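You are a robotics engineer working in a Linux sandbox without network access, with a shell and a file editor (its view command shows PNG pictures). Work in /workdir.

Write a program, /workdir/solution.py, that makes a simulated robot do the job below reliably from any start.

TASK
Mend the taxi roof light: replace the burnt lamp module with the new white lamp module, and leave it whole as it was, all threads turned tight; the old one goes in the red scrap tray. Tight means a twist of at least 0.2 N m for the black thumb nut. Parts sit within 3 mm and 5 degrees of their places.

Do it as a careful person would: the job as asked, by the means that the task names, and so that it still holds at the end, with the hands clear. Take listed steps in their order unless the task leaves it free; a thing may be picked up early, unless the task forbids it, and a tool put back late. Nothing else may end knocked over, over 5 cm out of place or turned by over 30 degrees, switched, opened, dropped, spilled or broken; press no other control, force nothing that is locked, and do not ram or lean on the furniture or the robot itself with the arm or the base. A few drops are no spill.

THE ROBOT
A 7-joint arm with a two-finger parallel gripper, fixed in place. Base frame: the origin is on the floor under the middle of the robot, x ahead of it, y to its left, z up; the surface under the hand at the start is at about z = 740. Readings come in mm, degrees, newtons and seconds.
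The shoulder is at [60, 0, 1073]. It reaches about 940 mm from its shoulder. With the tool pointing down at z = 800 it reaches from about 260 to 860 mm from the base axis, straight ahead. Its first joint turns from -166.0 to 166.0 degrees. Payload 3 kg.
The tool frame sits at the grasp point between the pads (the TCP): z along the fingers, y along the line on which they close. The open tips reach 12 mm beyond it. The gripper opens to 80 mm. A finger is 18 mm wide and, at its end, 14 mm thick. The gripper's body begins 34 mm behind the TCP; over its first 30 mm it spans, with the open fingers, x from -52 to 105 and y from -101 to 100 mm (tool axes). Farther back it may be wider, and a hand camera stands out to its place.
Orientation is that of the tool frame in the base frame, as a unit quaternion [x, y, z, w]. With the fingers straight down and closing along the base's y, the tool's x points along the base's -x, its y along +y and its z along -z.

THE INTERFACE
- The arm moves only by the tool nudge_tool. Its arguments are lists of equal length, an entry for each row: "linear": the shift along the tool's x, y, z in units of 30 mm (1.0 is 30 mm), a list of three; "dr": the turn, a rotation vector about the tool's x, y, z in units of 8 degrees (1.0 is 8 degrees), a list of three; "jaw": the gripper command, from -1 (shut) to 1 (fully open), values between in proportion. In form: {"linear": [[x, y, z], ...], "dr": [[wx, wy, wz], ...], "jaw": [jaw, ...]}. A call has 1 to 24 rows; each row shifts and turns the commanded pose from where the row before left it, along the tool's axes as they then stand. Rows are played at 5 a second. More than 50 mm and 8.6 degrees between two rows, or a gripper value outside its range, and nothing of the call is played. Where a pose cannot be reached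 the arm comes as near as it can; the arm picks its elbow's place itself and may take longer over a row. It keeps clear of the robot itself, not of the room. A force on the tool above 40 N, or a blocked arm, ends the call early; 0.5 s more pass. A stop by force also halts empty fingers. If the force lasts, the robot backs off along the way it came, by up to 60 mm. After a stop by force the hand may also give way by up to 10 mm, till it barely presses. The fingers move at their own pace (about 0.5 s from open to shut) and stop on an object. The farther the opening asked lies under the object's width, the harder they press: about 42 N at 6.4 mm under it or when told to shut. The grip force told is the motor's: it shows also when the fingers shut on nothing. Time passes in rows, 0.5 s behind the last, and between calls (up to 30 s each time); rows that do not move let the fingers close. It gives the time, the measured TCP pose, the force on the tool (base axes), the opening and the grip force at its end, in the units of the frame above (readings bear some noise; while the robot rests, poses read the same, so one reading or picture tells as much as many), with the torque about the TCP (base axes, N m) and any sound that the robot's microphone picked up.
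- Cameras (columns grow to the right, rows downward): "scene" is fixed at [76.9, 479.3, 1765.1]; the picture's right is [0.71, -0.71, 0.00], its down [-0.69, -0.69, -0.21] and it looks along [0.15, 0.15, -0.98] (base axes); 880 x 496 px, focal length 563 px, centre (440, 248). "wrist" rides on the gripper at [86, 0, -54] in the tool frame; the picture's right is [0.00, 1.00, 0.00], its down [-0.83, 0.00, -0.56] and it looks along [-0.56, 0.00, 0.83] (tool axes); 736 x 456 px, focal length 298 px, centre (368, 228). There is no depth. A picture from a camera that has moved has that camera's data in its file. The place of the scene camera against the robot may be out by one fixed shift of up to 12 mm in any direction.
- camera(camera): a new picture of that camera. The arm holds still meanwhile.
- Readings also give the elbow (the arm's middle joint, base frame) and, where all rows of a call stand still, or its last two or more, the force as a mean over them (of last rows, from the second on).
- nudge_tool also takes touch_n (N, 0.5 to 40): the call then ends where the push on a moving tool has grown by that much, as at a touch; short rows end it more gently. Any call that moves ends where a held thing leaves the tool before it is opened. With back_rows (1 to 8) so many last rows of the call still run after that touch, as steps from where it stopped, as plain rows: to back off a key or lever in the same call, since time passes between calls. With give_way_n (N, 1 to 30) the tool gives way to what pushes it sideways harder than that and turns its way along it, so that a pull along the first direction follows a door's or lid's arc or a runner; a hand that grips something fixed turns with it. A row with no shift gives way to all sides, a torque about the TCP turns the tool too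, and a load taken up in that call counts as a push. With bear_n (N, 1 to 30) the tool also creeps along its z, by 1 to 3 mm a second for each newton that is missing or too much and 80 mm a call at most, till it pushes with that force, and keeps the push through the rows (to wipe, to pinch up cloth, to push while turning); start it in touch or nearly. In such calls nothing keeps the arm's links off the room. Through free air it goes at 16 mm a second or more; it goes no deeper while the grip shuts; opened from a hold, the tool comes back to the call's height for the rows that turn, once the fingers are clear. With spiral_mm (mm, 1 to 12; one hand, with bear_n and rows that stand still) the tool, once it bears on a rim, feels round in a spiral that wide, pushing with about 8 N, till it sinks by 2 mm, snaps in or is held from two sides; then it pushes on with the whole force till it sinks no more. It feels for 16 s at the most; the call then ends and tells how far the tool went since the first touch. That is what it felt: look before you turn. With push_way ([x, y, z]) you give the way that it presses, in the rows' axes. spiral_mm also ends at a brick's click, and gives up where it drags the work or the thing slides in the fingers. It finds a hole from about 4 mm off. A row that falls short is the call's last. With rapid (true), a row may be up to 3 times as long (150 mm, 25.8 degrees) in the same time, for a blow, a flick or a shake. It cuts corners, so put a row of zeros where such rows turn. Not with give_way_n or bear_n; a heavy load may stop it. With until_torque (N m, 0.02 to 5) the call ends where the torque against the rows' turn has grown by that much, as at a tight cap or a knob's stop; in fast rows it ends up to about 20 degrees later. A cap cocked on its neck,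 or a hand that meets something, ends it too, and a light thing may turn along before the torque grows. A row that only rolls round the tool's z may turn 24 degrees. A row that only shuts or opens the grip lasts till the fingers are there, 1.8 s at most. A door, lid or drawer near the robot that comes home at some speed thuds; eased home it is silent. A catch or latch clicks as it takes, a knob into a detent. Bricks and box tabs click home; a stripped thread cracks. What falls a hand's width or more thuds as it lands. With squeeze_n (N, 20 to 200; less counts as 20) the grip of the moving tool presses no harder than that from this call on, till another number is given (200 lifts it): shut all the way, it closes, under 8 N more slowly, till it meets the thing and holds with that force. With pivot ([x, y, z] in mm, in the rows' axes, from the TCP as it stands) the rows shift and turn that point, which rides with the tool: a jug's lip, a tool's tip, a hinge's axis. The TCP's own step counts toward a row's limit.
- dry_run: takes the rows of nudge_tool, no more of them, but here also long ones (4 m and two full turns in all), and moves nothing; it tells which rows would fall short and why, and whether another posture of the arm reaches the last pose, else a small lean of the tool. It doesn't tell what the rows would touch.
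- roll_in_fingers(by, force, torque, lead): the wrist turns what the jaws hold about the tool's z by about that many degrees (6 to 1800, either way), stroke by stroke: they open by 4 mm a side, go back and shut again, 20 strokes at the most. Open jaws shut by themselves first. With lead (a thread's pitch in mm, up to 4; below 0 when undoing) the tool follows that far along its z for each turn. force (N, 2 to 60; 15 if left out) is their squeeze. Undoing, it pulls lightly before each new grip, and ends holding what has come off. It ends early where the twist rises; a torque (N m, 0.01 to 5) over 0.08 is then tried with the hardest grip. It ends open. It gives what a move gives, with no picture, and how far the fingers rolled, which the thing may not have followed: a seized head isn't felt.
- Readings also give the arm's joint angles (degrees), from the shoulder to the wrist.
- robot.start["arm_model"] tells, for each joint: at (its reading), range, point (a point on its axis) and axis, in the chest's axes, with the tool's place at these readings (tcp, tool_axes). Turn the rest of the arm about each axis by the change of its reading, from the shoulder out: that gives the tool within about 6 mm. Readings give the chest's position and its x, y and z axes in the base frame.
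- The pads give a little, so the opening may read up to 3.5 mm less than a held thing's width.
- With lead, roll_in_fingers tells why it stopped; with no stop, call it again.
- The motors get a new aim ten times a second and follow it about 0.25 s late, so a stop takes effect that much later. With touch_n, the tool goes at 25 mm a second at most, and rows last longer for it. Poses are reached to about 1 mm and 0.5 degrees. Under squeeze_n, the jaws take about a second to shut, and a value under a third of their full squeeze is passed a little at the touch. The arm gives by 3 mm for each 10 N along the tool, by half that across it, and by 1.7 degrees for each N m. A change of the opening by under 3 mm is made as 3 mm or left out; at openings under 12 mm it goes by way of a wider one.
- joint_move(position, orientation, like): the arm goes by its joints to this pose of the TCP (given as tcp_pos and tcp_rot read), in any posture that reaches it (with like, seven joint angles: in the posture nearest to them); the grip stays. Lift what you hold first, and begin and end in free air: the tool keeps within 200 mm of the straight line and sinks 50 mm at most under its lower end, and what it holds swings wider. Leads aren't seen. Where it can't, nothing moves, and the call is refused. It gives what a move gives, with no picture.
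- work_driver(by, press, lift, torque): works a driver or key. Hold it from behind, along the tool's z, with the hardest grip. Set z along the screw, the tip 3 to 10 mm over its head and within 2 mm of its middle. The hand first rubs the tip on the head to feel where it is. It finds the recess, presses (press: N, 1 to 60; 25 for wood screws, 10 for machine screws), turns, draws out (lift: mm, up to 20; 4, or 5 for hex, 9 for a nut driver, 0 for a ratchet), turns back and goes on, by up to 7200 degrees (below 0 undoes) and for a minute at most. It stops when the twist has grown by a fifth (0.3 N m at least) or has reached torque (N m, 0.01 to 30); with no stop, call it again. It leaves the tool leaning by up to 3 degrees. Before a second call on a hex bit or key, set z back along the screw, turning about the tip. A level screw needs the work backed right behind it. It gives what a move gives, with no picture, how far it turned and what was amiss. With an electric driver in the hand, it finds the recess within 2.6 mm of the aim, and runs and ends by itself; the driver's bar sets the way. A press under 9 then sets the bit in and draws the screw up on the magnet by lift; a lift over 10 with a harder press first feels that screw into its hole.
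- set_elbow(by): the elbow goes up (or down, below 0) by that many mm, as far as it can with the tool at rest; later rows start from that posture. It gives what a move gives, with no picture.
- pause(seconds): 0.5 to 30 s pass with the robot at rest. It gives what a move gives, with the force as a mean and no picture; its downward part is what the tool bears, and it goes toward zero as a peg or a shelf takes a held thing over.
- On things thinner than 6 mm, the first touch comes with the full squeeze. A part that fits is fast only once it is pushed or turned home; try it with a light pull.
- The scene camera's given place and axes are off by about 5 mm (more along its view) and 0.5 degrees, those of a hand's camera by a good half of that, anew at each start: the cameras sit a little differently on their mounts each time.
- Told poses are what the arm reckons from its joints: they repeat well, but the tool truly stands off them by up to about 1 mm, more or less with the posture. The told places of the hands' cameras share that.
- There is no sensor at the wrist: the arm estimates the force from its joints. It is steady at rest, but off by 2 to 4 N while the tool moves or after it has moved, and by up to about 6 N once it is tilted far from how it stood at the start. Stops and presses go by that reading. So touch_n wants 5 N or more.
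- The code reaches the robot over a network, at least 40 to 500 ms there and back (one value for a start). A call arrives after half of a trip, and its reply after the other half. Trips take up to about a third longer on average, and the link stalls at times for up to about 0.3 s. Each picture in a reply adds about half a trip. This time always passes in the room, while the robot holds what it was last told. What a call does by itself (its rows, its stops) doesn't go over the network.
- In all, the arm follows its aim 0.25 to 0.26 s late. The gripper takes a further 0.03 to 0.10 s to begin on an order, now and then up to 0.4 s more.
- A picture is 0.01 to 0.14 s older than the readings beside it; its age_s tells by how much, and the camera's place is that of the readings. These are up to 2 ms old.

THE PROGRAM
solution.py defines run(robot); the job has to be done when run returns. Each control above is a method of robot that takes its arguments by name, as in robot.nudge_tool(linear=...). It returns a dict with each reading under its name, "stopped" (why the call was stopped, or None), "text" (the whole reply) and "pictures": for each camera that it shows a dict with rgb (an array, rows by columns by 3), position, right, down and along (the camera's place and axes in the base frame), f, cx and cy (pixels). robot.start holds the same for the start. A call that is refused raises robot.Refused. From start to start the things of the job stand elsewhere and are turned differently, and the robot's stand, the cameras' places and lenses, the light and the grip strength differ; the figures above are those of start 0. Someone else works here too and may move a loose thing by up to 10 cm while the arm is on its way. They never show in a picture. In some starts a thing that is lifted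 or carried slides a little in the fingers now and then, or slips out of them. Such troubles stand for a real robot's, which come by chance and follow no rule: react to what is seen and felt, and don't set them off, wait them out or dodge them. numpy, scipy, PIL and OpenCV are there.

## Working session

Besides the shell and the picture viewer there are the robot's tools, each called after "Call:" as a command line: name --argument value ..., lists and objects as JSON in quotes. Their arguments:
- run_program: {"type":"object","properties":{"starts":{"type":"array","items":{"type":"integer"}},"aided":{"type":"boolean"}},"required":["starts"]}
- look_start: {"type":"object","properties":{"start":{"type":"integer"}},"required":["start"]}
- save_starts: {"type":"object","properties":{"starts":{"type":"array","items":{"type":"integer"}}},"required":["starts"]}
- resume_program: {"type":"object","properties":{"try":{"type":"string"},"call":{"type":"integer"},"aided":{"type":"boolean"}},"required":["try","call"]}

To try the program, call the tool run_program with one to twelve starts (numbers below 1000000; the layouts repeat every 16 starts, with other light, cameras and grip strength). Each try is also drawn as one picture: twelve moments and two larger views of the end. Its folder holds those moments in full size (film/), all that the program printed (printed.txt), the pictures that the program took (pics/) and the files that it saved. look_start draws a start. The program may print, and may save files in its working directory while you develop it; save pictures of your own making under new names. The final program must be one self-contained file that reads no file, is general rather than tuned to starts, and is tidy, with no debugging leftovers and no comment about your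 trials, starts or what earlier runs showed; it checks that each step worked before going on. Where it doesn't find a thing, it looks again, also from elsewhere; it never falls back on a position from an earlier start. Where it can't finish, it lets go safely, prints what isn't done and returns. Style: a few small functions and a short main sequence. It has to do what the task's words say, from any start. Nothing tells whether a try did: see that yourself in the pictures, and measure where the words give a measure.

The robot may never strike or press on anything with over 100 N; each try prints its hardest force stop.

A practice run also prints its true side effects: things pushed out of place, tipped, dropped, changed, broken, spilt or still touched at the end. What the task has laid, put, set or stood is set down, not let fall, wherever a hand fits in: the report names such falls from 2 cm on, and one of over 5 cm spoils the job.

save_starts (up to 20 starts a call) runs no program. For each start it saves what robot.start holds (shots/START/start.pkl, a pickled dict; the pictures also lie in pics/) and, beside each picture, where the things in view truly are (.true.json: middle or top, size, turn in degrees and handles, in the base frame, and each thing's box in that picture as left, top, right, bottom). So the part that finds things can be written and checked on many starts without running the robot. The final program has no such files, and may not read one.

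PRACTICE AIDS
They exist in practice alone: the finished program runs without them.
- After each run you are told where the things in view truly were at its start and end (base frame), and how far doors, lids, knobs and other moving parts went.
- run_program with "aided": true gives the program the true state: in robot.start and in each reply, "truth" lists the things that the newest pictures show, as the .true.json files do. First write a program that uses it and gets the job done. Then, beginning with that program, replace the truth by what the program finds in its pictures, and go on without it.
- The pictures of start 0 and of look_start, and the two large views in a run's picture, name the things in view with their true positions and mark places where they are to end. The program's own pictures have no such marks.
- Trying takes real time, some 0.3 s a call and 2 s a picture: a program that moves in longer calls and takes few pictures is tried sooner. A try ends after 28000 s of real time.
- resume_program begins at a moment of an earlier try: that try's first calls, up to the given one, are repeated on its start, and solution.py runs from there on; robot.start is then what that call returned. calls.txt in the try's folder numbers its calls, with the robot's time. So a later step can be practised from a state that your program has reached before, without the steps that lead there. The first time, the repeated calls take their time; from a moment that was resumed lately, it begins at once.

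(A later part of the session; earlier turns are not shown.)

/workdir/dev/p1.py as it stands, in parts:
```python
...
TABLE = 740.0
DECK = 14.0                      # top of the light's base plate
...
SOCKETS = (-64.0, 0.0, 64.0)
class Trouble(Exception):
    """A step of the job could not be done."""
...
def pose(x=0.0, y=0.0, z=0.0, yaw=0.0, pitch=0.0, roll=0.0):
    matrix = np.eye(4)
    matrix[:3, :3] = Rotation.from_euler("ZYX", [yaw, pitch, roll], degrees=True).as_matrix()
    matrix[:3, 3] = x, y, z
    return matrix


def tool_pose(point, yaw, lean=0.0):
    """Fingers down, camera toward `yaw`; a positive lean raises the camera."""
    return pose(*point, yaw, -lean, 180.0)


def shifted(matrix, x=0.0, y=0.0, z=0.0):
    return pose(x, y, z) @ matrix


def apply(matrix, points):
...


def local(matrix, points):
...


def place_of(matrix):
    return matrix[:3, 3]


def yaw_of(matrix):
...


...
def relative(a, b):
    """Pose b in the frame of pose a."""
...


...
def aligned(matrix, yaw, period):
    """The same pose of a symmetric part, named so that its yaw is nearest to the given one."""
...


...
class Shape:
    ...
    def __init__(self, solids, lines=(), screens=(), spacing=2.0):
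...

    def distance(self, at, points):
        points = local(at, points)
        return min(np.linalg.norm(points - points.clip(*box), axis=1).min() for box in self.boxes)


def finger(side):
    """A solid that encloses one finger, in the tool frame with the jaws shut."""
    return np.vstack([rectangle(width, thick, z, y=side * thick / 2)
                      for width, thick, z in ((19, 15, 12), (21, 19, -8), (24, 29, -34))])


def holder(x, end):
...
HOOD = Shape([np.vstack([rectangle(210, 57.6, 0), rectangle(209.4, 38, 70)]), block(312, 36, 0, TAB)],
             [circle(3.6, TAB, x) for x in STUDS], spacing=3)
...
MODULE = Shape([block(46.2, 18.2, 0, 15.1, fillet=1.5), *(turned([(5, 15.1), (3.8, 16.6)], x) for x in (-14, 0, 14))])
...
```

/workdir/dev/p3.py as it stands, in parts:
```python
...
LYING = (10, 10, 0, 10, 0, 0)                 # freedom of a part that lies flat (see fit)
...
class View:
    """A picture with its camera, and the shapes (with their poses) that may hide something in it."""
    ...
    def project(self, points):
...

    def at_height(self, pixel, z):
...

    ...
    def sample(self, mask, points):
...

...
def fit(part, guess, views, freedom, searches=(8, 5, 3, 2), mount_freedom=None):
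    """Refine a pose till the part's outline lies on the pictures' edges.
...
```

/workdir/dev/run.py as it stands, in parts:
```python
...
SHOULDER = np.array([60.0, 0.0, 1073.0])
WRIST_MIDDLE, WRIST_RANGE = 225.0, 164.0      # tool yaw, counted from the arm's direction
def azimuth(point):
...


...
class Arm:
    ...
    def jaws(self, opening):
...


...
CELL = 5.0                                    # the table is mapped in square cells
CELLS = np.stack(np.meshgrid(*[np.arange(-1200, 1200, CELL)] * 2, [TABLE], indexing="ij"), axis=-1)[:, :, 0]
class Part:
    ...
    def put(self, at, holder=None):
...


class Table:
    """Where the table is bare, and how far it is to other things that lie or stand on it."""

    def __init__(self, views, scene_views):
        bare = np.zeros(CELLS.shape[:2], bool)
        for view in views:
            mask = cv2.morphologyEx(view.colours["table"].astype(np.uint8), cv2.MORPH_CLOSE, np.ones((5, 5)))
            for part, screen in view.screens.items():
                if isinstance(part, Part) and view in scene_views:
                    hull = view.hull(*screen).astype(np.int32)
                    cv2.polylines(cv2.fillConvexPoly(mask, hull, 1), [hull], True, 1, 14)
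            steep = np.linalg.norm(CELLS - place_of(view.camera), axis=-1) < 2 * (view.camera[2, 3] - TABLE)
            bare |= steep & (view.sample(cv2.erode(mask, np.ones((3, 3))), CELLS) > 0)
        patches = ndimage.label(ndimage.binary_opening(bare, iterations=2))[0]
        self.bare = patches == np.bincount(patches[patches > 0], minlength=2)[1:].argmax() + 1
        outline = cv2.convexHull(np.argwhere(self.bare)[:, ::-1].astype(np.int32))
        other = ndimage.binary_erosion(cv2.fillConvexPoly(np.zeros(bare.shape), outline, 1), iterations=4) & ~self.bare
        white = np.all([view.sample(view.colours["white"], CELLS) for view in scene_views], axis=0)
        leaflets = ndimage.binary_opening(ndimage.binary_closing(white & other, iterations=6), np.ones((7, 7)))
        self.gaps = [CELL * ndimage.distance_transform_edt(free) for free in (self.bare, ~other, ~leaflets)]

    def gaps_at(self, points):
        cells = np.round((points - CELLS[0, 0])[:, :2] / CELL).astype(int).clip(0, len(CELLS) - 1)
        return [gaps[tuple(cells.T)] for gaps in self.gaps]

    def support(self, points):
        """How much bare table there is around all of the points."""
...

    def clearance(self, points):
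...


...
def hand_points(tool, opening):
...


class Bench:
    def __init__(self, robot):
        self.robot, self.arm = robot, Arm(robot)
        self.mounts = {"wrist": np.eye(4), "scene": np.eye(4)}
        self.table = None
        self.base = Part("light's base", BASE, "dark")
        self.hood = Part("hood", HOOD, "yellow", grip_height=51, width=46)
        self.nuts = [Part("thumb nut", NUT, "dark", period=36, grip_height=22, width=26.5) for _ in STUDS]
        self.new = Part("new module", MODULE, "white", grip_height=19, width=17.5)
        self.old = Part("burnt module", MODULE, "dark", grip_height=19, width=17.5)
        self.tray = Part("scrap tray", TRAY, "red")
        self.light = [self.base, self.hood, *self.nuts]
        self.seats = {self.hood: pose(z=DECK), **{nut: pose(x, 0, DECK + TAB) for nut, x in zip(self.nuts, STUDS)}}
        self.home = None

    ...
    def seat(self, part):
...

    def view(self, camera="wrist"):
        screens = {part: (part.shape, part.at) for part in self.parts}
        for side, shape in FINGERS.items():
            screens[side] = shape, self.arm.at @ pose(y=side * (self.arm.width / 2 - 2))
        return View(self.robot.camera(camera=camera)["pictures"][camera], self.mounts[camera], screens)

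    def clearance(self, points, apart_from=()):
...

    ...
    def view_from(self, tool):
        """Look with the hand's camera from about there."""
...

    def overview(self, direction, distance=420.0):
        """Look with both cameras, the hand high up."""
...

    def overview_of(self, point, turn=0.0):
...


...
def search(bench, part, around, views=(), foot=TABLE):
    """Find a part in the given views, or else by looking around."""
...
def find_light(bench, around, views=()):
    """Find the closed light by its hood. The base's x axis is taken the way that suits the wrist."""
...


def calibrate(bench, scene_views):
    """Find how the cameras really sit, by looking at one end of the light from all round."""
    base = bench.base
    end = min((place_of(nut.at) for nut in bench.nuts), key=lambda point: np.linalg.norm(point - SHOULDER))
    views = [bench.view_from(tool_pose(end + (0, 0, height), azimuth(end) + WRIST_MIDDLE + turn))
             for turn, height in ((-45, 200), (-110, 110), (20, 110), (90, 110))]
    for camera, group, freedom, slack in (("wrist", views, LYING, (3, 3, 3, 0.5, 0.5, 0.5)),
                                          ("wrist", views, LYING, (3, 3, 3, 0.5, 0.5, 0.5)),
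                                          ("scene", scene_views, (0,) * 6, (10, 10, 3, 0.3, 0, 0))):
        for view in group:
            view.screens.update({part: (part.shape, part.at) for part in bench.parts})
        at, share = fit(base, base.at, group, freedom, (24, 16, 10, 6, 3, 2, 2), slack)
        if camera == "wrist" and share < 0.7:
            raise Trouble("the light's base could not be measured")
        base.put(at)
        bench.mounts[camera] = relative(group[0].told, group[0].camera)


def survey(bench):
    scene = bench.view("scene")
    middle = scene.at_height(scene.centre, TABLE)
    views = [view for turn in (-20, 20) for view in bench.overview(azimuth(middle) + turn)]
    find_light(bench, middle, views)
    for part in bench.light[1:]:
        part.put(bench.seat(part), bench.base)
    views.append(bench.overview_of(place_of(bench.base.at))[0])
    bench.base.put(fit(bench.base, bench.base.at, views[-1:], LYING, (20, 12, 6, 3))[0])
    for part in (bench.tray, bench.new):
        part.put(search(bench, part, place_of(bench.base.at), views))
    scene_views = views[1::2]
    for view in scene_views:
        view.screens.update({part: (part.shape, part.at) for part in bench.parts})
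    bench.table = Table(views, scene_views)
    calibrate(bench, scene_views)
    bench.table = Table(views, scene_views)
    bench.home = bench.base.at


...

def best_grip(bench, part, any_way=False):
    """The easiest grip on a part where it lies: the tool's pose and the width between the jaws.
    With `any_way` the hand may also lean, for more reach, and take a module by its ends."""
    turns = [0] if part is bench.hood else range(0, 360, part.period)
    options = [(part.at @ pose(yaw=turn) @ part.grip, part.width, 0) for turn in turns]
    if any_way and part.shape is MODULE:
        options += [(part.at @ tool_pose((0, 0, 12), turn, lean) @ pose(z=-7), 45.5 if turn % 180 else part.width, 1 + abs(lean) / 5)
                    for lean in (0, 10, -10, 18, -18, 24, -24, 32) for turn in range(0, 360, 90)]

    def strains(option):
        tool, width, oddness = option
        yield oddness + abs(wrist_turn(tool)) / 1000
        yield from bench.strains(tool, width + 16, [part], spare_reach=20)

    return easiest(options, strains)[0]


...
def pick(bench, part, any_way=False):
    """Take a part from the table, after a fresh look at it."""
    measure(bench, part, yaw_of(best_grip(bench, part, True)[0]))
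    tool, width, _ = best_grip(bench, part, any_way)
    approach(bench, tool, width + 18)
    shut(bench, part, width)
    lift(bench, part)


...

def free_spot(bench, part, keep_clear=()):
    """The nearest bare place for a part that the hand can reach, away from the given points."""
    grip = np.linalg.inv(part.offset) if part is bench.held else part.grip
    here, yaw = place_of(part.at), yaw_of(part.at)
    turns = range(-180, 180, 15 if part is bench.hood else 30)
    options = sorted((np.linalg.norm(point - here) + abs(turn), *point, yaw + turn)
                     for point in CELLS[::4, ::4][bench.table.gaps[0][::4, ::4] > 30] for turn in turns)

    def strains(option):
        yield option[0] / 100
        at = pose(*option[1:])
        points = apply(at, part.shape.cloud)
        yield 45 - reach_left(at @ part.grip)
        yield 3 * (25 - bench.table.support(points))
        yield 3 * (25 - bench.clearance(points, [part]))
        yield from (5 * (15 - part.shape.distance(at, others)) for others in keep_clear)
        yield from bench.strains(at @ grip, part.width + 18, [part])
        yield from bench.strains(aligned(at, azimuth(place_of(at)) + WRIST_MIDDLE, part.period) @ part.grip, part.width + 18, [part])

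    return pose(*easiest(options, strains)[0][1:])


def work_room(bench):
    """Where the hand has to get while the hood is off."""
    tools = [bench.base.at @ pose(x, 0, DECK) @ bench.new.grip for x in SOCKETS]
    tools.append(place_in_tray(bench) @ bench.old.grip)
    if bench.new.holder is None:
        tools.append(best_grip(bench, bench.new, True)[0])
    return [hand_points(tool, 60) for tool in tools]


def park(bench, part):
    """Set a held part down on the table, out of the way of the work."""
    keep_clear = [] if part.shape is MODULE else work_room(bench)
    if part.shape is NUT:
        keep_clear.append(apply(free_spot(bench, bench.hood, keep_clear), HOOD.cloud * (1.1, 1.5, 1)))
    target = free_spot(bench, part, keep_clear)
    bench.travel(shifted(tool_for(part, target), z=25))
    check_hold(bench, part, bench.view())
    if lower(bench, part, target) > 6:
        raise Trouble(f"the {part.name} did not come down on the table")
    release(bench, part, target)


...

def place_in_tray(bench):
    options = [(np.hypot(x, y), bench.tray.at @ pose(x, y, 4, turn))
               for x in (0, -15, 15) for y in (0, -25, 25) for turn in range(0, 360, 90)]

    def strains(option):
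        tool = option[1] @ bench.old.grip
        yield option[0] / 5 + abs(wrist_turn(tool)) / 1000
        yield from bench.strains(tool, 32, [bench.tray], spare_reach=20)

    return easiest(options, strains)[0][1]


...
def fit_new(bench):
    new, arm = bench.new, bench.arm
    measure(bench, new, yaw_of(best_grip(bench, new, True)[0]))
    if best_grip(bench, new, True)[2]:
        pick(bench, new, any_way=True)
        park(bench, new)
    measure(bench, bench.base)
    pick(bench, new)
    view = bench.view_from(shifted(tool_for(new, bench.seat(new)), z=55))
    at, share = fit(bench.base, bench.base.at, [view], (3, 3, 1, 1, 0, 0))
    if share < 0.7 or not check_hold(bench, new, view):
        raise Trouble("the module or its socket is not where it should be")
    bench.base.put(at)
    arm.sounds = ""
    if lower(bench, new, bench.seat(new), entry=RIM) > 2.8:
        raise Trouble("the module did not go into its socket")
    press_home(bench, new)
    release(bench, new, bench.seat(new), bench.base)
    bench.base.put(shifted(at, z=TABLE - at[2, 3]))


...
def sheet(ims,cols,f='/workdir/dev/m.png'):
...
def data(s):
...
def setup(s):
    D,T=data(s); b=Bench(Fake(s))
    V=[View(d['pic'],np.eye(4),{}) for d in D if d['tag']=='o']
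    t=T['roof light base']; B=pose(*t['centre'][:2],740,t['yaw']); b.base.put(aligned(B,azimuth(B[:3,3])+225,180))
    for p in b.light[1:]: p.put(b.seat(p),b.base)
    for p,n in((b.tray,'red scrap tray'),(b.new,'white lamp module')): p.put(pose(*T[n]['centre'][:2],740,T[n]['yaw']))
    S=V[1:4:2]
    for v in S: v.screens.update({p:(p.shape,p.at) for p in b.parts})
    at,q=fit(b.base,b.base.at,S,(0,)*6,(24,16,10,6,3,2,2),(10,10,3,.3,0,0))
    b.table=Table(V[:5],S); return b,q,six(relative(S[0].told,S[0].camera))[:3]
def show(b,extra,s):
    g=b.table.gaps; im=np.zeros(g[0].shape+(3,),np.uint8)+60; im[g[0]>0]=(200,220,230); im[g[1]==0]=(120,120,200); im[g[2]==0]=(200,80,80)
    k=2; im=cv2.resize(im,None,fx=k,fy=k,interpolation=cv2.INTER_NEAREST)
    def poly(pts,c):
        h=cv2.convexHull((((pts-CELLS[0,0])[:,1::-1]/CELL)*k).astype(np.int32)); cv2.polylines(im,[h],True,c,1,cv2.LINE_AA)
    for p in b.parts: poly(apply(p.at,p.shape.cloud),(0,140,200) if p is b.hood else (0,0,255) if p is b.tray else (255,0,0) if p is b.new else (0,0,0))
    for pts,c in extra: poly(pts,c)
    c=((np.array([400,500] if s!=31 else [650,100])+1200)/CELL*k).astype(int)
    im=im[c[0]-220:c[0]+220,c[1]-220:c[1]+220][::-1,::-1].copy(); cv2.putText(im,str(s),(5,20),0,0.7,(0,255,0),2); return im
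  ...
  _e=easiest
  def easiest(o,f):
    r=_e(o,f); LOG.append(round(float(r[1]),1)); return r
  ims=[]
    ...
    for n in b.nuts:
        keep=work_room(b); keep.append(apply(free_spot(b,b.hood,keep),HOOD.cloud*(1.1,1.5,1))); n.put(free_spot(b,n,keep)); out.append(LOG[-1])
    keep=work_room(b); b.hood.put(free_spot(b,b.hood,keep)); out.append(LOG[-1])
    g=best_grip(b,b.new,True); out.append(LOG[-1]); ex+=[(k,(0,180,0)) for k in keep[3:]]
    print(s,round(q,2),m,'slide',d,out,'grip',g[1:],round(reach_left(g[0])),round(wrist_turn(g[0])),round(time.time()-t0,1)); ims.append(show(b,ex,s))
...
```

View /workdir/dev/m.png

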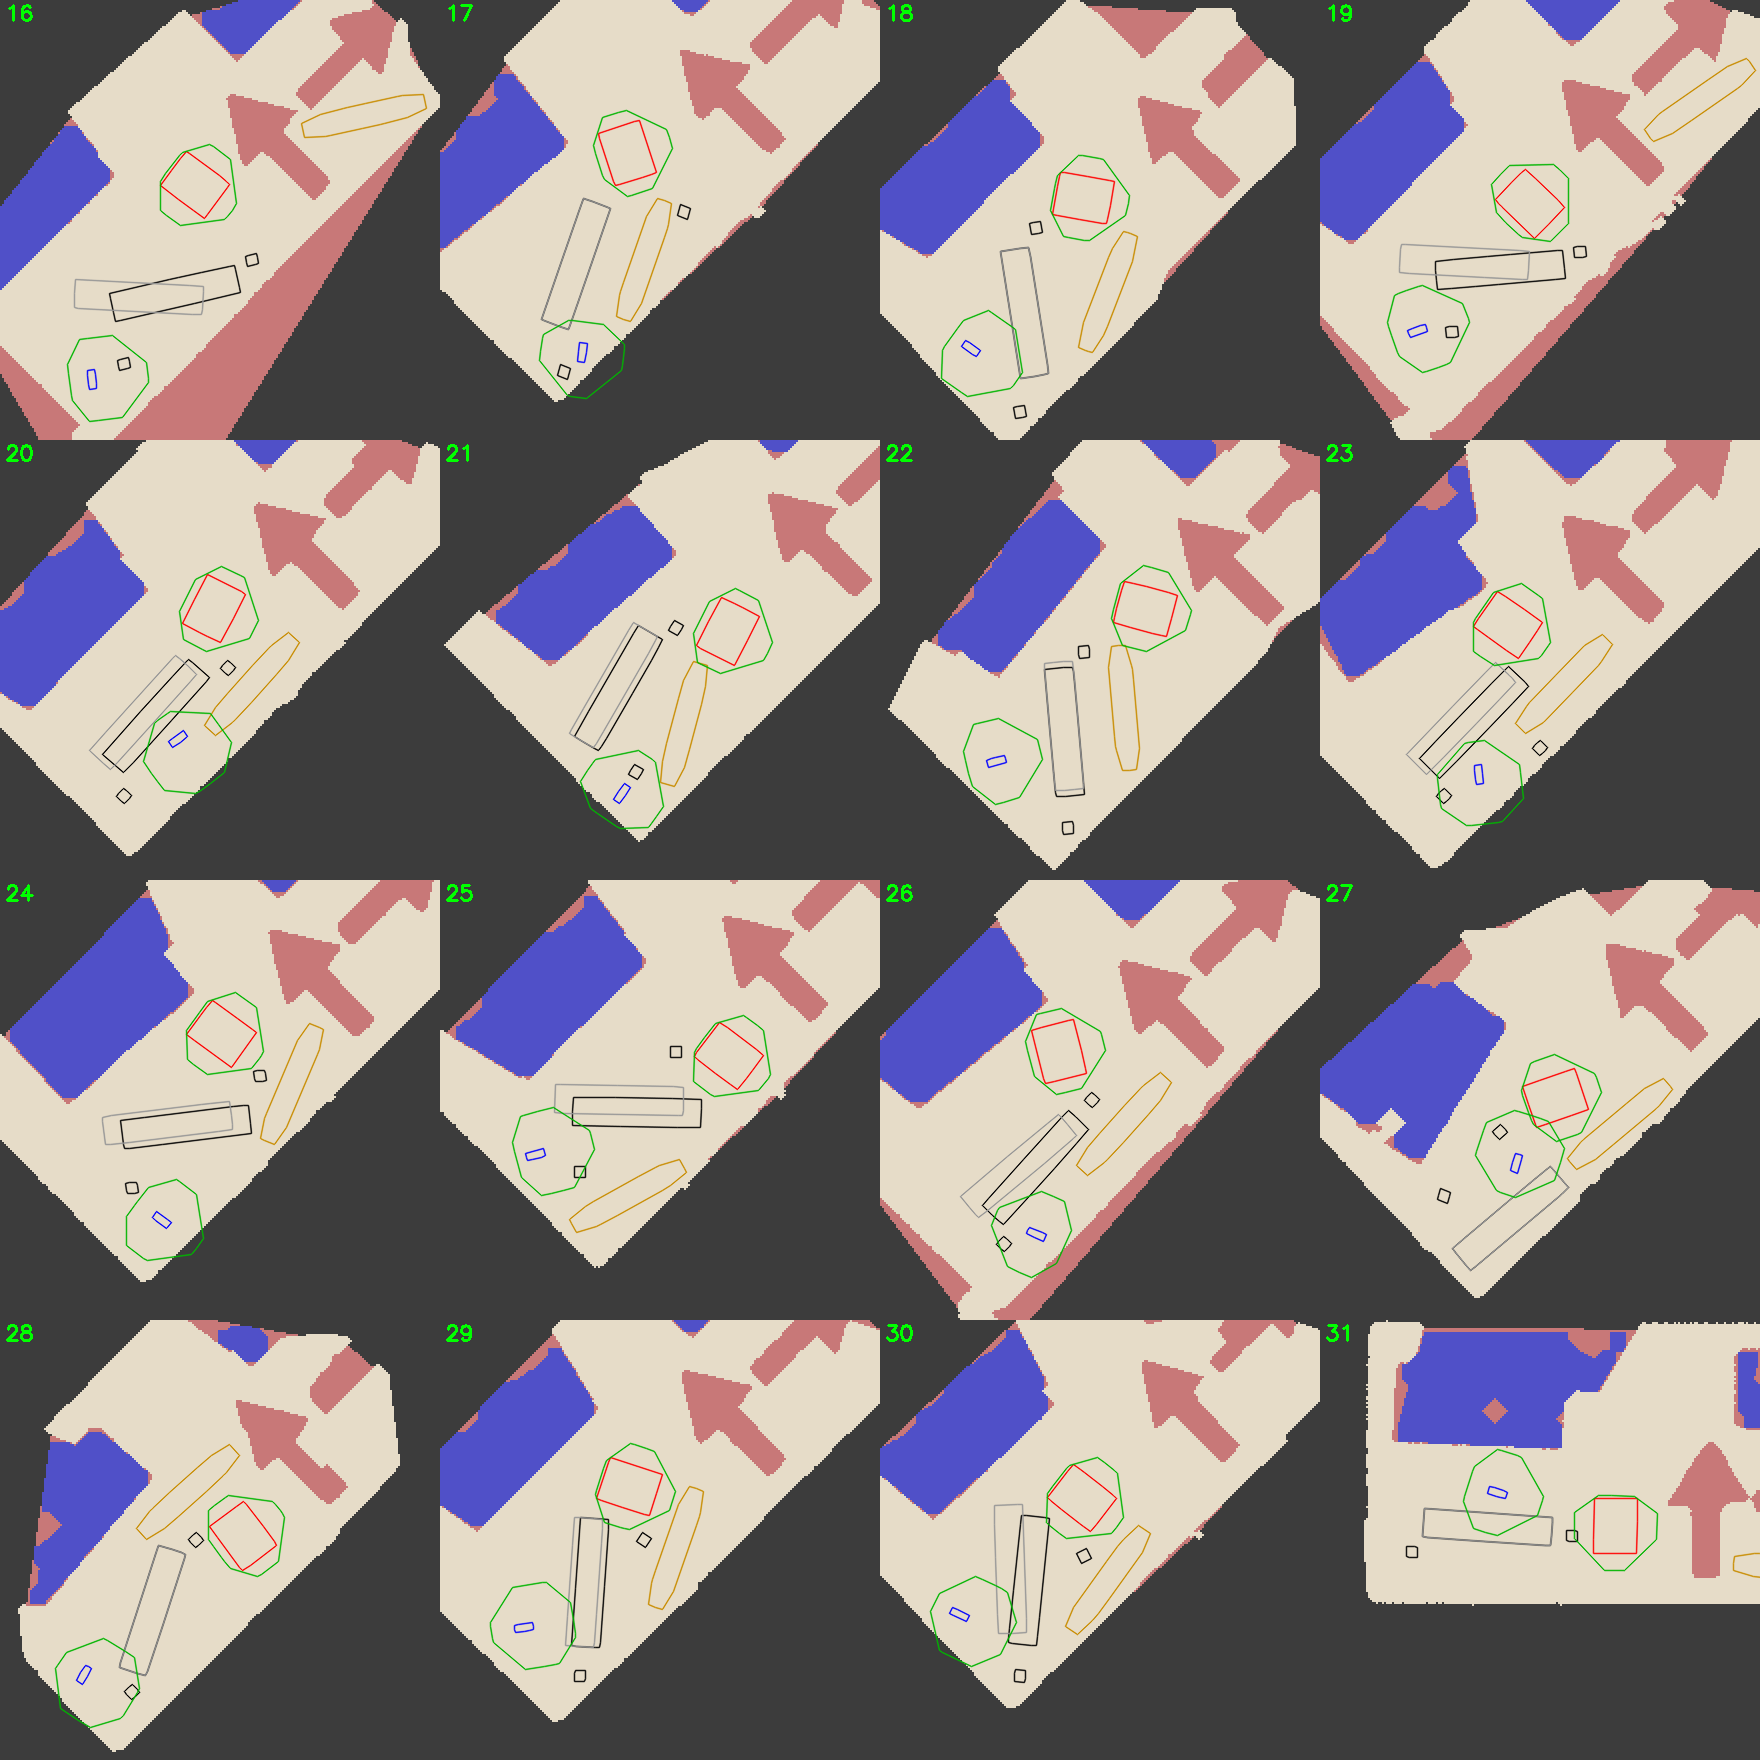

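```bash
cd /workdir; cat > dev/t2.py <<'E'
def paint(v):
    o=np.zeros(v.image.shape,np.uint8)+np.uint8([90,0,60])
    for k,c in dict(table=(0,130,0),white=(255,255,255),dark=(0,0,0),yellow=(0,255,255),red=(0,0,255)).items(): o[v.colours[k]]=c
    return o
ims=[]
for s in range(16,32):
    D,T=data(s); V=[View(d['pic'],np.eye(4),{}) for d in D if d['cam']=='wrist']
    v=V[1]; b=np.array(T['roof light base']['centre'],float); b[2]=740
    u=np.array([1,1,0])/2**.5 if s!=31 else np.array([1.,0,0]); w=np.array([-u[1],u[0],0])
    def col(p):
        x,y=v.project(p).astype(int).clip(5,(730,450)); c=np.median(v.image[y-4:y+5,x-4:x+5].reshape(-1,3),0); return np.array([c[0],c[1]/c[0],c[2]/c[1]])
    print(s,col(b+w*150-u*130),col(b+w*500-u*130),col(b+w*250-u*400))
    if s in (16,18,19,26): ims+=[cv2.resize(x,(460,285)) for v in V[1:3] for x in (v.image[:,:,::-1].astype(np.uint8),paint(v))]
sheet(ims,4)
E
cat dev/p1.py dev/p3.py dev/vt.py dev/t2.py > dev/run.py; time python3 dev/run.py
```

```text
16 [151.87   0.9    0.76] [18.74  1.23  1.11] [86.9   0.94  0.9 ]
17 [148.23   0.93   0.8 ] [19.06  1.17  1.13] [90.04  0.97  0.93]
18 [192.14   0.83   0.72] [28.12  0.99  1.01] [101.34   0.87   0.84]
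19 [189.89   0.84   0.73] [60.39  0.98  0.95] [111.36   0.88   0.86]
20 [181.75   0.89   0.76] [22.3   1.48  1.37] [102.8    0.93   0.91]
21 [172.17   0.92   0.78] [34.12  0.99  1.02] [97.33  0.96  0.95]
22 [144.82   0.91   0.76] [54.55  0.93  0.84] [111.95   0.94   0.91]
23 [149.36   0.84   0.71] [17.95  1.4   1.64] [80.93  0.87  0.86]
24 [192.15   0.9    0.77] [52.93  0.96  0.91] [122.17   0.95   0.92]
25 [145.71   0.91   0.77] [23.61  1.04  1.03] [99.82  0.96  0.92]
26 [157.48   0.86   0.73] [19.47  1.45  1.2 ] [93.46  0.9   0.88]
27 [126.37   0.96   0.92] [78.44  0.93  0.82] [83.18  0.99  0.92]
28 [169.36   0.89   0.76] [35.85  0.99  0.98] [102.74   0.93   0.92]
29 [171.73   0.85   0.71] [37.07  1.    1.01] [104.28   0.89   0.85]
30 [155.83   0.85   0.72] [47.44  0.99  0.95] [89.3   0.89  0.86]
31 [175.66   0.99   0.83] [50.94  1.04  1.04] [118.03   1.04   0.98]
real	0m2.354s
user	0m2.269s
sys	0m0.205s
```

View /workdir/dev/m.png

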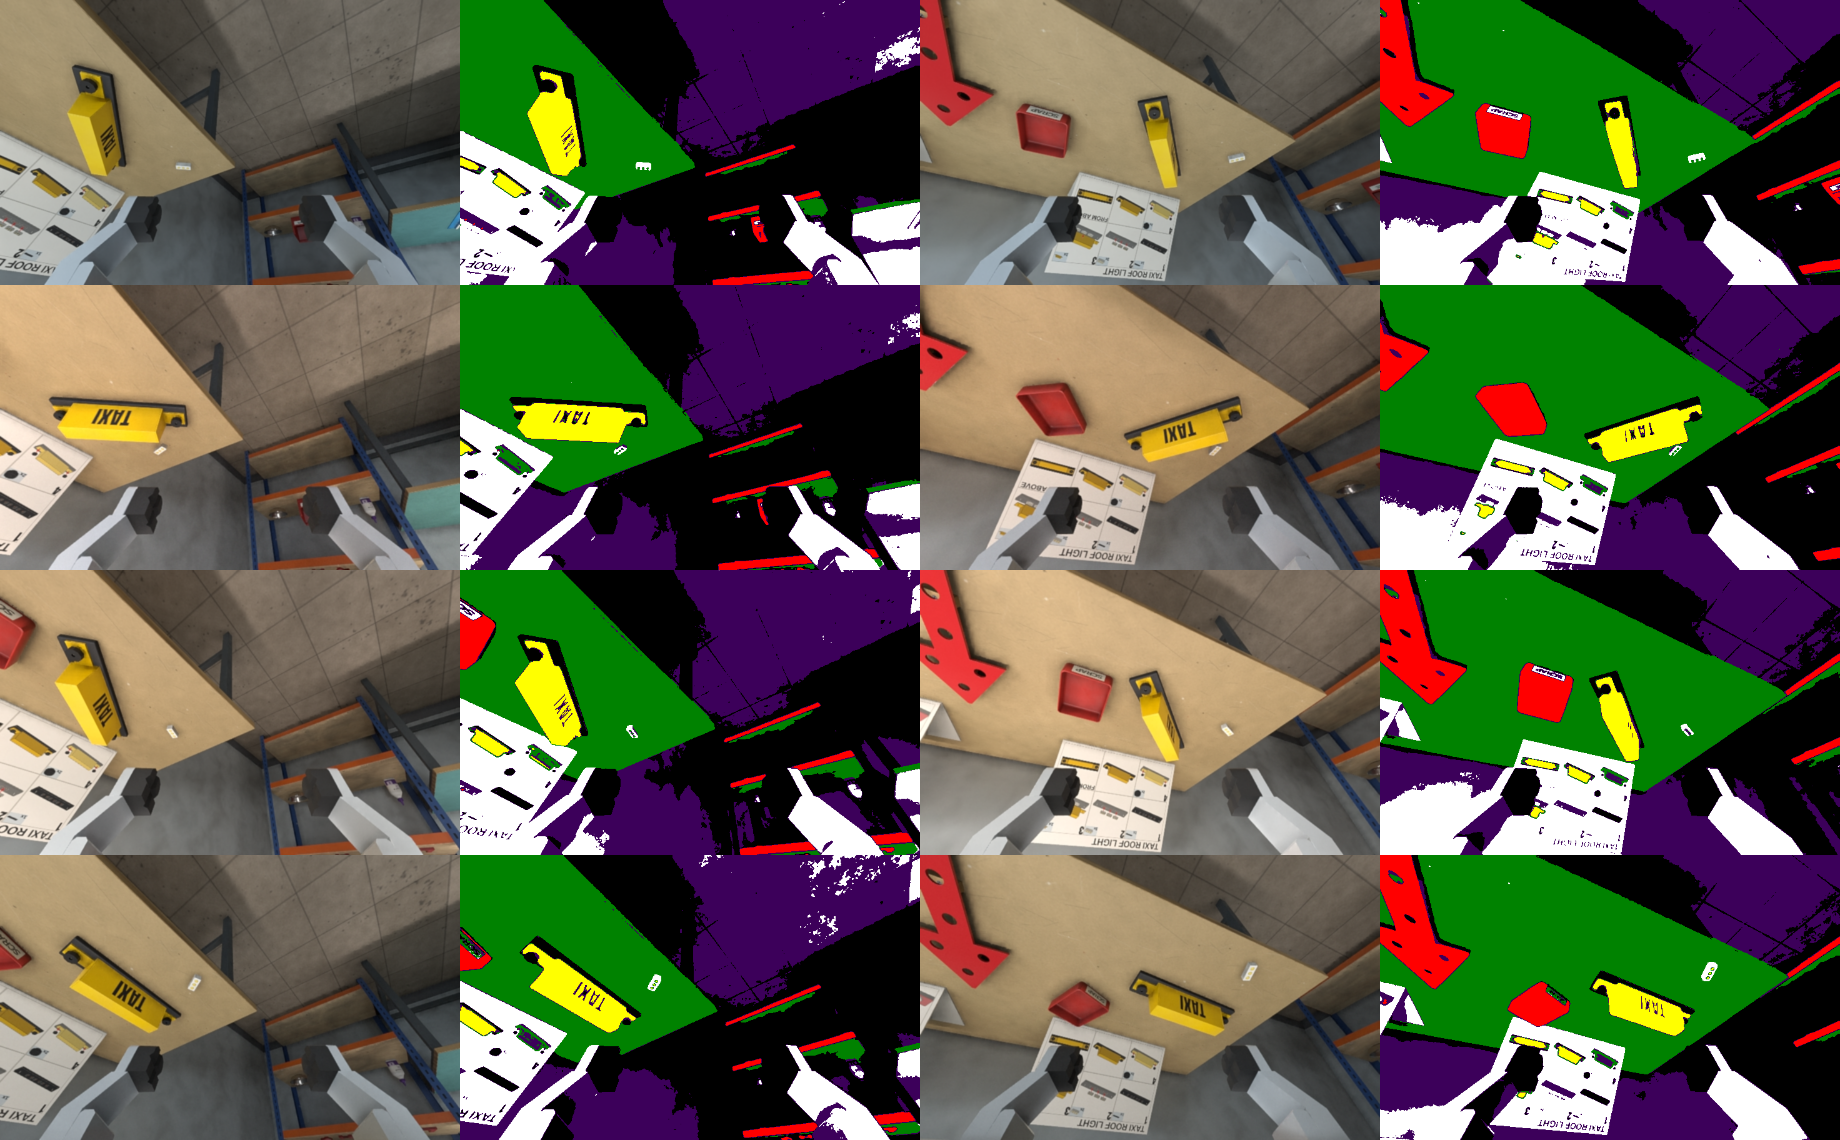

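```bash
cd /workdir; cat > dev/ed.py <<'E'
import re
def sub(f,a,b):
    f='/workdir/dev/'+f+'.py'; s=open(f).read(); assert s.count(a)==1,(s.count(a),a); open(f,'w').write(s.replace(a,b))
def fn(f,name,new):
    """replace a def/class (any indentation) by new text; empty text removes it"""
    f='/workdir/dev/'+f+'.py'; L=open(f).read().split('\n')
    i=[k for k,l in enumerate(L) if re.match(r'\s*(def|class) '+name+r'\b',l)]; assert len(i)==1,(name,i); i=i[0]
    ind=len(L[i])-len(L[i].lstrip()); j=i+1
    while j<len(L) and (not L[j].strip() or len(L[j])-len(L[j].lstrip())>ind): j+=1
    if new.strip():
        while not L[j-1].strip(): j-=1
    open(f,'w').write('\n'.join(L[:i]+(new.strip('\n').split('\n') if new.strip() else [])+L[j:]))
E
cd dev; python3 - <<'E'
from ed import *
fn('p1','distance','''
    def distance(self, at, points):
        """About how near the nearest of the points is; never too much."""
        points, nearest = local(at, points), np.inf
        for box, faces in zip(self.boxes, self.solids):
            gaps = np.linalg.norm(points - points.clip(*box), axis=1)
            near = gaps < 20
            gaps[near] = np.maximum(gaps[near], (points[near] @ faces[:, :3].T + faces[:, 3]).max(axis=1))
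            nearest = min(nearest, gaps.min())
        return nearest
''')
s=open('p5.py').read()
a=s.index('    def __init__(self, views, scene_views):'); b=s.index('    def gaps_at')
s=s[:a]+'''    def __init__(self, wrist_views, scene_views, parts):
        bare = np.zeros(CELLS.shape[:2], bool)
        for view in wrist_views:
            steep = np.linalg.norm(CELLS - place_of(view.camera), axis=-1) < 2.2 * (view.camera[2, 3] - TABLE)
            bare |= steep & view.sample(ndimage.binary_closing(view.colours["table"], iterations=2), CELLS)
        patches = ndimage.label(ndimage.binary_opening(bare, iterations=2))[0]
        bare = patches == np.bincount(patches[patches > 0], minlength=2)[1:].argmax() + 1
        outline = cv2.convexHull(np.argwhere(bare)[:, ::-1].astype(np.int32))
        top = cv2.fillConvexPoly(np.zeros(bare.shape), outline, 1) > 0
        for part in parts:
            bare |= top & (abs(local(part.at, CELLS)) < part.shape.corners.max(axis=0) + 35).all(axis=-1)
        other = ndimage.binary_opening(ndimage.binary_erosion(top, iterations=3) & ~bare)
        white = np.all([view.sample(view.colours["white"], CELLS) for view in scene_views], axis=0)
        sheets = ndimage.binary_opening(ndimage.binary_closing(white & other, iterations=6), np.ones((7, 7)))
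        leaflets = ndimage.binary_dilation(sheets, iterations=8, mask=other)
        self.gaps = [CELL * ndimage.distance_transform_edt(free) for free in (bare, ~other, ~leaflets)]

'''+s[b:]
open('p5.py','w').write(s)
fn('p5','easiest','''
def easiest(options, strains, slack=0.0):
    """The option whose strains add up to the least, then those within `slack` of it."""
    rated, limit = [], np.inf
    for option in options:
        total = 0.0
        for strain in strains(option):
            total += max(strain, 0.0)
            if total >= limit:
                break
        else:
            rated.append((total, option))
            limit = min(limit, total + slack)
    if not rated:
        raise Trouble("it is out of the arm's reach")
    return [option for total, option in sorted(rated, key=lambda pair: pair[0]) if total <= limit]
''')
sub('p5','''self.mounts = {"wrist": np.eye(4), "scene": np.eye(4)}''','self.mount = np.eye(4)')
sub('p5','''        return View(self.robot.camera(camera=camera)["pictures"][camera], self.mounts[camera], screens)''',
'''        picture = self.robot.camera(camera=camera)["pictures"][camera]
        return View(picture, self.mount if camera == "wrist" else np.eye(4), screens)''')
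fn('p5','calibrate','''
def calibrate(bench):
    """Find how the hand's camera really sits, by looking at one end of the light from all round."""
    base = bench.base
    end = min((place_of(nut.at) for nut in bench.nuts), key=lambda point: np.linalg.norm(point - SHOULDER))
    views = [bench.view_from(tool_pose(end + (0, 0, height), azimuth(end) + WRIST_MIDDLE + turn))
             for turn, height in ((-45, 200), (-110, 110), (20, 110), (90, 110))]
    for _ in range(2):
        at, share = fit(base, base.at, views, LYING, (20, 12, 6, 3, 2, 2), mount_freedom=(3, 3, 3, 0.5, 0.5, 0.5))
        base.put(at)
        for view in views:
            view.screens.update({part: (part.shape, part.at) for part in bench.light})
    if share < 0.85:
        raise Trouble("the light's base could not be measured")
    bench.mount = relative(views[0].told, views[0].camera)
''')
fn('p5','survey','''
def survey(bench):
    scene = bench.view("scene")
    middle = scene.at_height(scene.centre, TABLE)
    views = [view for turn in (20, -25) for view in bench.overview(azimuth(middle) + turn)]
    find_light(bench, middle, views)
    for part in bench.light[1:]:
        part.put(bench.seat(part), bench.base)
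    middle = place_of(bench.base.at)
    views += bench.overview_of(middle)
    find_light(bench, middle, views[::2])
    for part in (bench.tray, bench.new):
        part.put(search(bench, part, middle, views))
    bench.table = Table(views[::2], views[1:4:2], bench.parts)
    calibrate(bench)
    bench.home = bench.base.at
''')
s=open('p6.py').read()
s=s.replace('def best_grip(','def grips(').replace('"""The easiest grip on a part where it lies: the tool\'s pose and the width between the jaws.','"""The easiest grips on a part where it lies: the tool\'s pose, the width between the jaws, how odd the grip is.')
s=s.replace('''        yield from bench.strains(tool, width + 16, [part], spare_reach=20)

    return easiest(options, strains)[0]''','''        yield from bench.strains(tool, width + 16, [part, *apart_from], spare_reach=20)

    return easiest(options, strains, slack=4)''').replace('def grips(bench, part, any_way=False):','def grips(bench, part, any_way=True, apart_from=()):')
s=s.replace('best_grip(bench, part, True)[0]','grips(bench, part)[0][0]').replace('best_grip(bench, part, any_way)','grips(bench, part, any_way)[0]')
s=s.replace('best_grip(bench, new, True)[0]','grips(bench, new)[0][0]').replace('best_grip(bench, new, True)[2]','grips(bench, new)[0][2]')
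s=s.replace('def place_in_tray','def tray_places').replace('place_in_tray(bench)','tray_places(bench)[0]')
open('p6.py','w').write(s)
sub('p6','''        yield from bench.strains(tool, 32, [bench.tray], spare_reach=20)

    return easiest(options, strains)[0][1]''','''        yield from bench.strains(tool, 32, [bench.tray, *apart_from], spare_reach=20)

    return [at for _, at in easiest(options, strains, slack=6)]''')
sub('p6','def tray_places(bench):','def tray_places(bench, apart_from=()):')
fn('p6','work_room','''
def work_room(bench):
    """The room that the hand needs while the hood is off: for each errand, the ways of doing it."""
    errands = [[bench.base.at @ pose(x, 0, DECK) @ bench.new.grip] for x in SOCKETS]
    errands.append([at @ bench.old.grip for at in tray_places(bench, [bench.hood])])
    if bench.new.holder is None:
        errands.append([tool for tool, _, _ in grips(bench, bench.new, apart_from=[bench.hood])])
    return [[hand_points(tool, 60) for tool in ways] for ways in errands]
''')
sub('p6','''keep_clear.append(apply(free_spot(bench, bench.hood, keep_clear), HOOD.cloud * (1.1, 1.5, 1)))''','''keep_clear.append([apply(free_spot(bench, bench.hood, keep_clear), HOOD.cloud * (1.1, 1.6, 1))])''')
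fn('p6','free_spot','''
def free_spot(bench, part, keep_clear):
    """The nearest bare place for a part that the hand can reach and that leaves the given room free."""
    grip = np.linalg.inv(part.offset) if part is bench.held else part.grip
    here, yaw = place_of(part.at), yaw_of(part.at)
    turns = {turn: pose(yaw=yaw + turn) for turn in range(-180, 180, 10 if part is bench.hood else 30)}
    places = CELLS[::3, ::3][bench.table.gaps[0][::3, ::3] > 35]
    places = places[np.linalg.norm((places - SHOULDER)[:, :2], axis=1) < 760]
    options = sorted((distance + abs(turn), turn, index)
                     for index, distance in enumerate(np.linalg.norm(places - here, axis=1)) for turn in turns)
    margin = 15 if part is bench.hood else 30

    def strains(option):
        effort, turn, index = option
        yield effort / 50
        at = turns[turn].copy()
        at[:3, 3] = places[index]
        points = apply(at, part.shape.cloud)
        yield 5 * (margin - bench.table.support(points))
        yield from (5 * (10 - max(part.shape.distance(at, way) for way in ways)) for ways in keep_clear)
        yield 5 * (margin - bench.clearance(points, [part]))
        yield from bench.strains(at @ grip, part.width + 18, [part])
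        if part.shape is MODULE:
            again = aligned(at, azimuth(places[index]) + WRIST_MIDDLE, 180) @ part.grip
            yield from bench.strains(again, part.width + 18, [part])

    _, turn, index = easiest(options, strains)[0]
    return shifted(turns[turn], *places[index])
''')
s=open('t3.py').read()
a=s.index('    S=V[1:4:2]'); b=s.index('def show')
s=s[:a]+'    b.table=Table(V[::2],V[1:4:2],b.parts); return b,0,0\n'+s[b:]
s=s.replace('def easiest(o,f):','def easiest(o,f,slack=0):').replace('r=_e(o,f); LOG.append(round(float(r[1]),1))','r=_e(o,f,slack); LOG.append(round(float(sum(max(x,0) for x in f(r[0]))),1))')
s=s.replace('keep.append(apply(free_spot(b,b.hood,keep),HOOD.cloud*(1.1,1.5,1)))','keep.append([apply(free_spot(b,b.hood,keep),HOOD.cloud*(1.1,1.6,1))])').replace('g=best_grip(b,b.new,True)','g=grips(b,b.new)[0]').replace('ex+=[(k,(0,180,0)) for k in keep[3:]]','ex+=[(hand_points(t,40),(0,180,0)) for t in (g[0],tray_places(b)[0]@b.old.grip)]; out.append(LOG[-1])')
open('t3.py','w').write(s)
E
cd ..; cat dev/p1.py dev/p3.py dev/p4.py dev/p5.py dev/p6.py dev/vt.py dev/t3.py > dev/run.py; time python3 dev/run.py
```

```text
16 0 0 slide [90. 15. 16.] [13.7, 2.3, 1.6, 2.7, 4.6, 0.0] grip (45.5, 4.6) 31 -42 10.9
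17 0 0 slide [0. 0. 0.] [0.0, 2.9, 2.3, 2.7, 0.0, 0.0] grip (17.5, 0) 104 39 7.0
18 0 0 slide [0. 0. 0.] [0.0, 1.9, 1.5, 2.8, 64.7, 0.0] grip (17.5, 4.6) 21 -79 6.6
19 0 0 slide [ 90. -15.   8.] [13.2, 2.9, 1.6, 4.9, 3.0, 0.0] grip (17.5, 3.0) 20 -20 39.5
20 0 0 slide [ 15. -30.   0.] [11.1, 2.0, 1.6, 4.2, 3.1, 0.0] grip (45.5, 3.0) 148 -86 16.4
21 0 0 slide [ -0. -15.   0.] [10.5, 2.5, 1.5, 2.7, 0.0, 0.0] grip (17.5, 0) 201 12 8.0
22 0 0 slide [-15.   0.   0.] [10.5, 2.0, 1.8, 2.8, 0.0, 0.0] grip (17.5, 0) 36 -23 7.1
23 0 0 slide [ 15. -30.  -0.] [11.1, 2.0, 1.7, 3.9, 4.7, 0.0] grip (17.5, 4.6) 149 57 13.7
24 0 0 slide [ 45. -15.  -0.] [11.6, 2.1, 1.5, 4.8, 0.1, 0.0] grip (17.5, 0) 150 -78 18.3
25 0 0 slide [ 45. -30.   0.] [11.8, 3.4, 1.5, 3.0, 5.8, 0.0] grip (17.5, 5.8) 23 -16 11.4
26 0 0 slide [ 30. -30.   8.] [11.8, 2.0, 1.5, 3.8, 0.1, 0.1] grip (17.5, 0) 138 -69 10.3
27 0 0 slide [0. 0. 0.] [0.0, 2.9, 2.5, 8.1, 0.0, 0.0] grip (17.5, 0) 208 45 43.0
28 0 0 slide [ 0.  0. -0.] [0.0, 1.9, 1.4, 4.4, 7.5, 0.0] grip (45.5, 7.4) 30 103 8.8
29 0 0 slide [  0. -15.   0.] [10.5, 1.9, 4.9, 3.6, 69.7, 0.0] grip (17.5, 5.8) 16 -28 11.9
30 0 0 slide [-30. -45.  -8.] [12.1, 2.1, 4.5, 4.1, 48.0, 0.1] grip (17.5, 7.4) 15 119 17.8
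31 0 0 slide [-0.  0.  0.] [0.0, 1.9, 1.6, 2.9, 33.7, 0.0] grip (17.5, 0) 61 12 10.6
real	4m1.998s
user	4m0.853s
sys	0m0.483s
```

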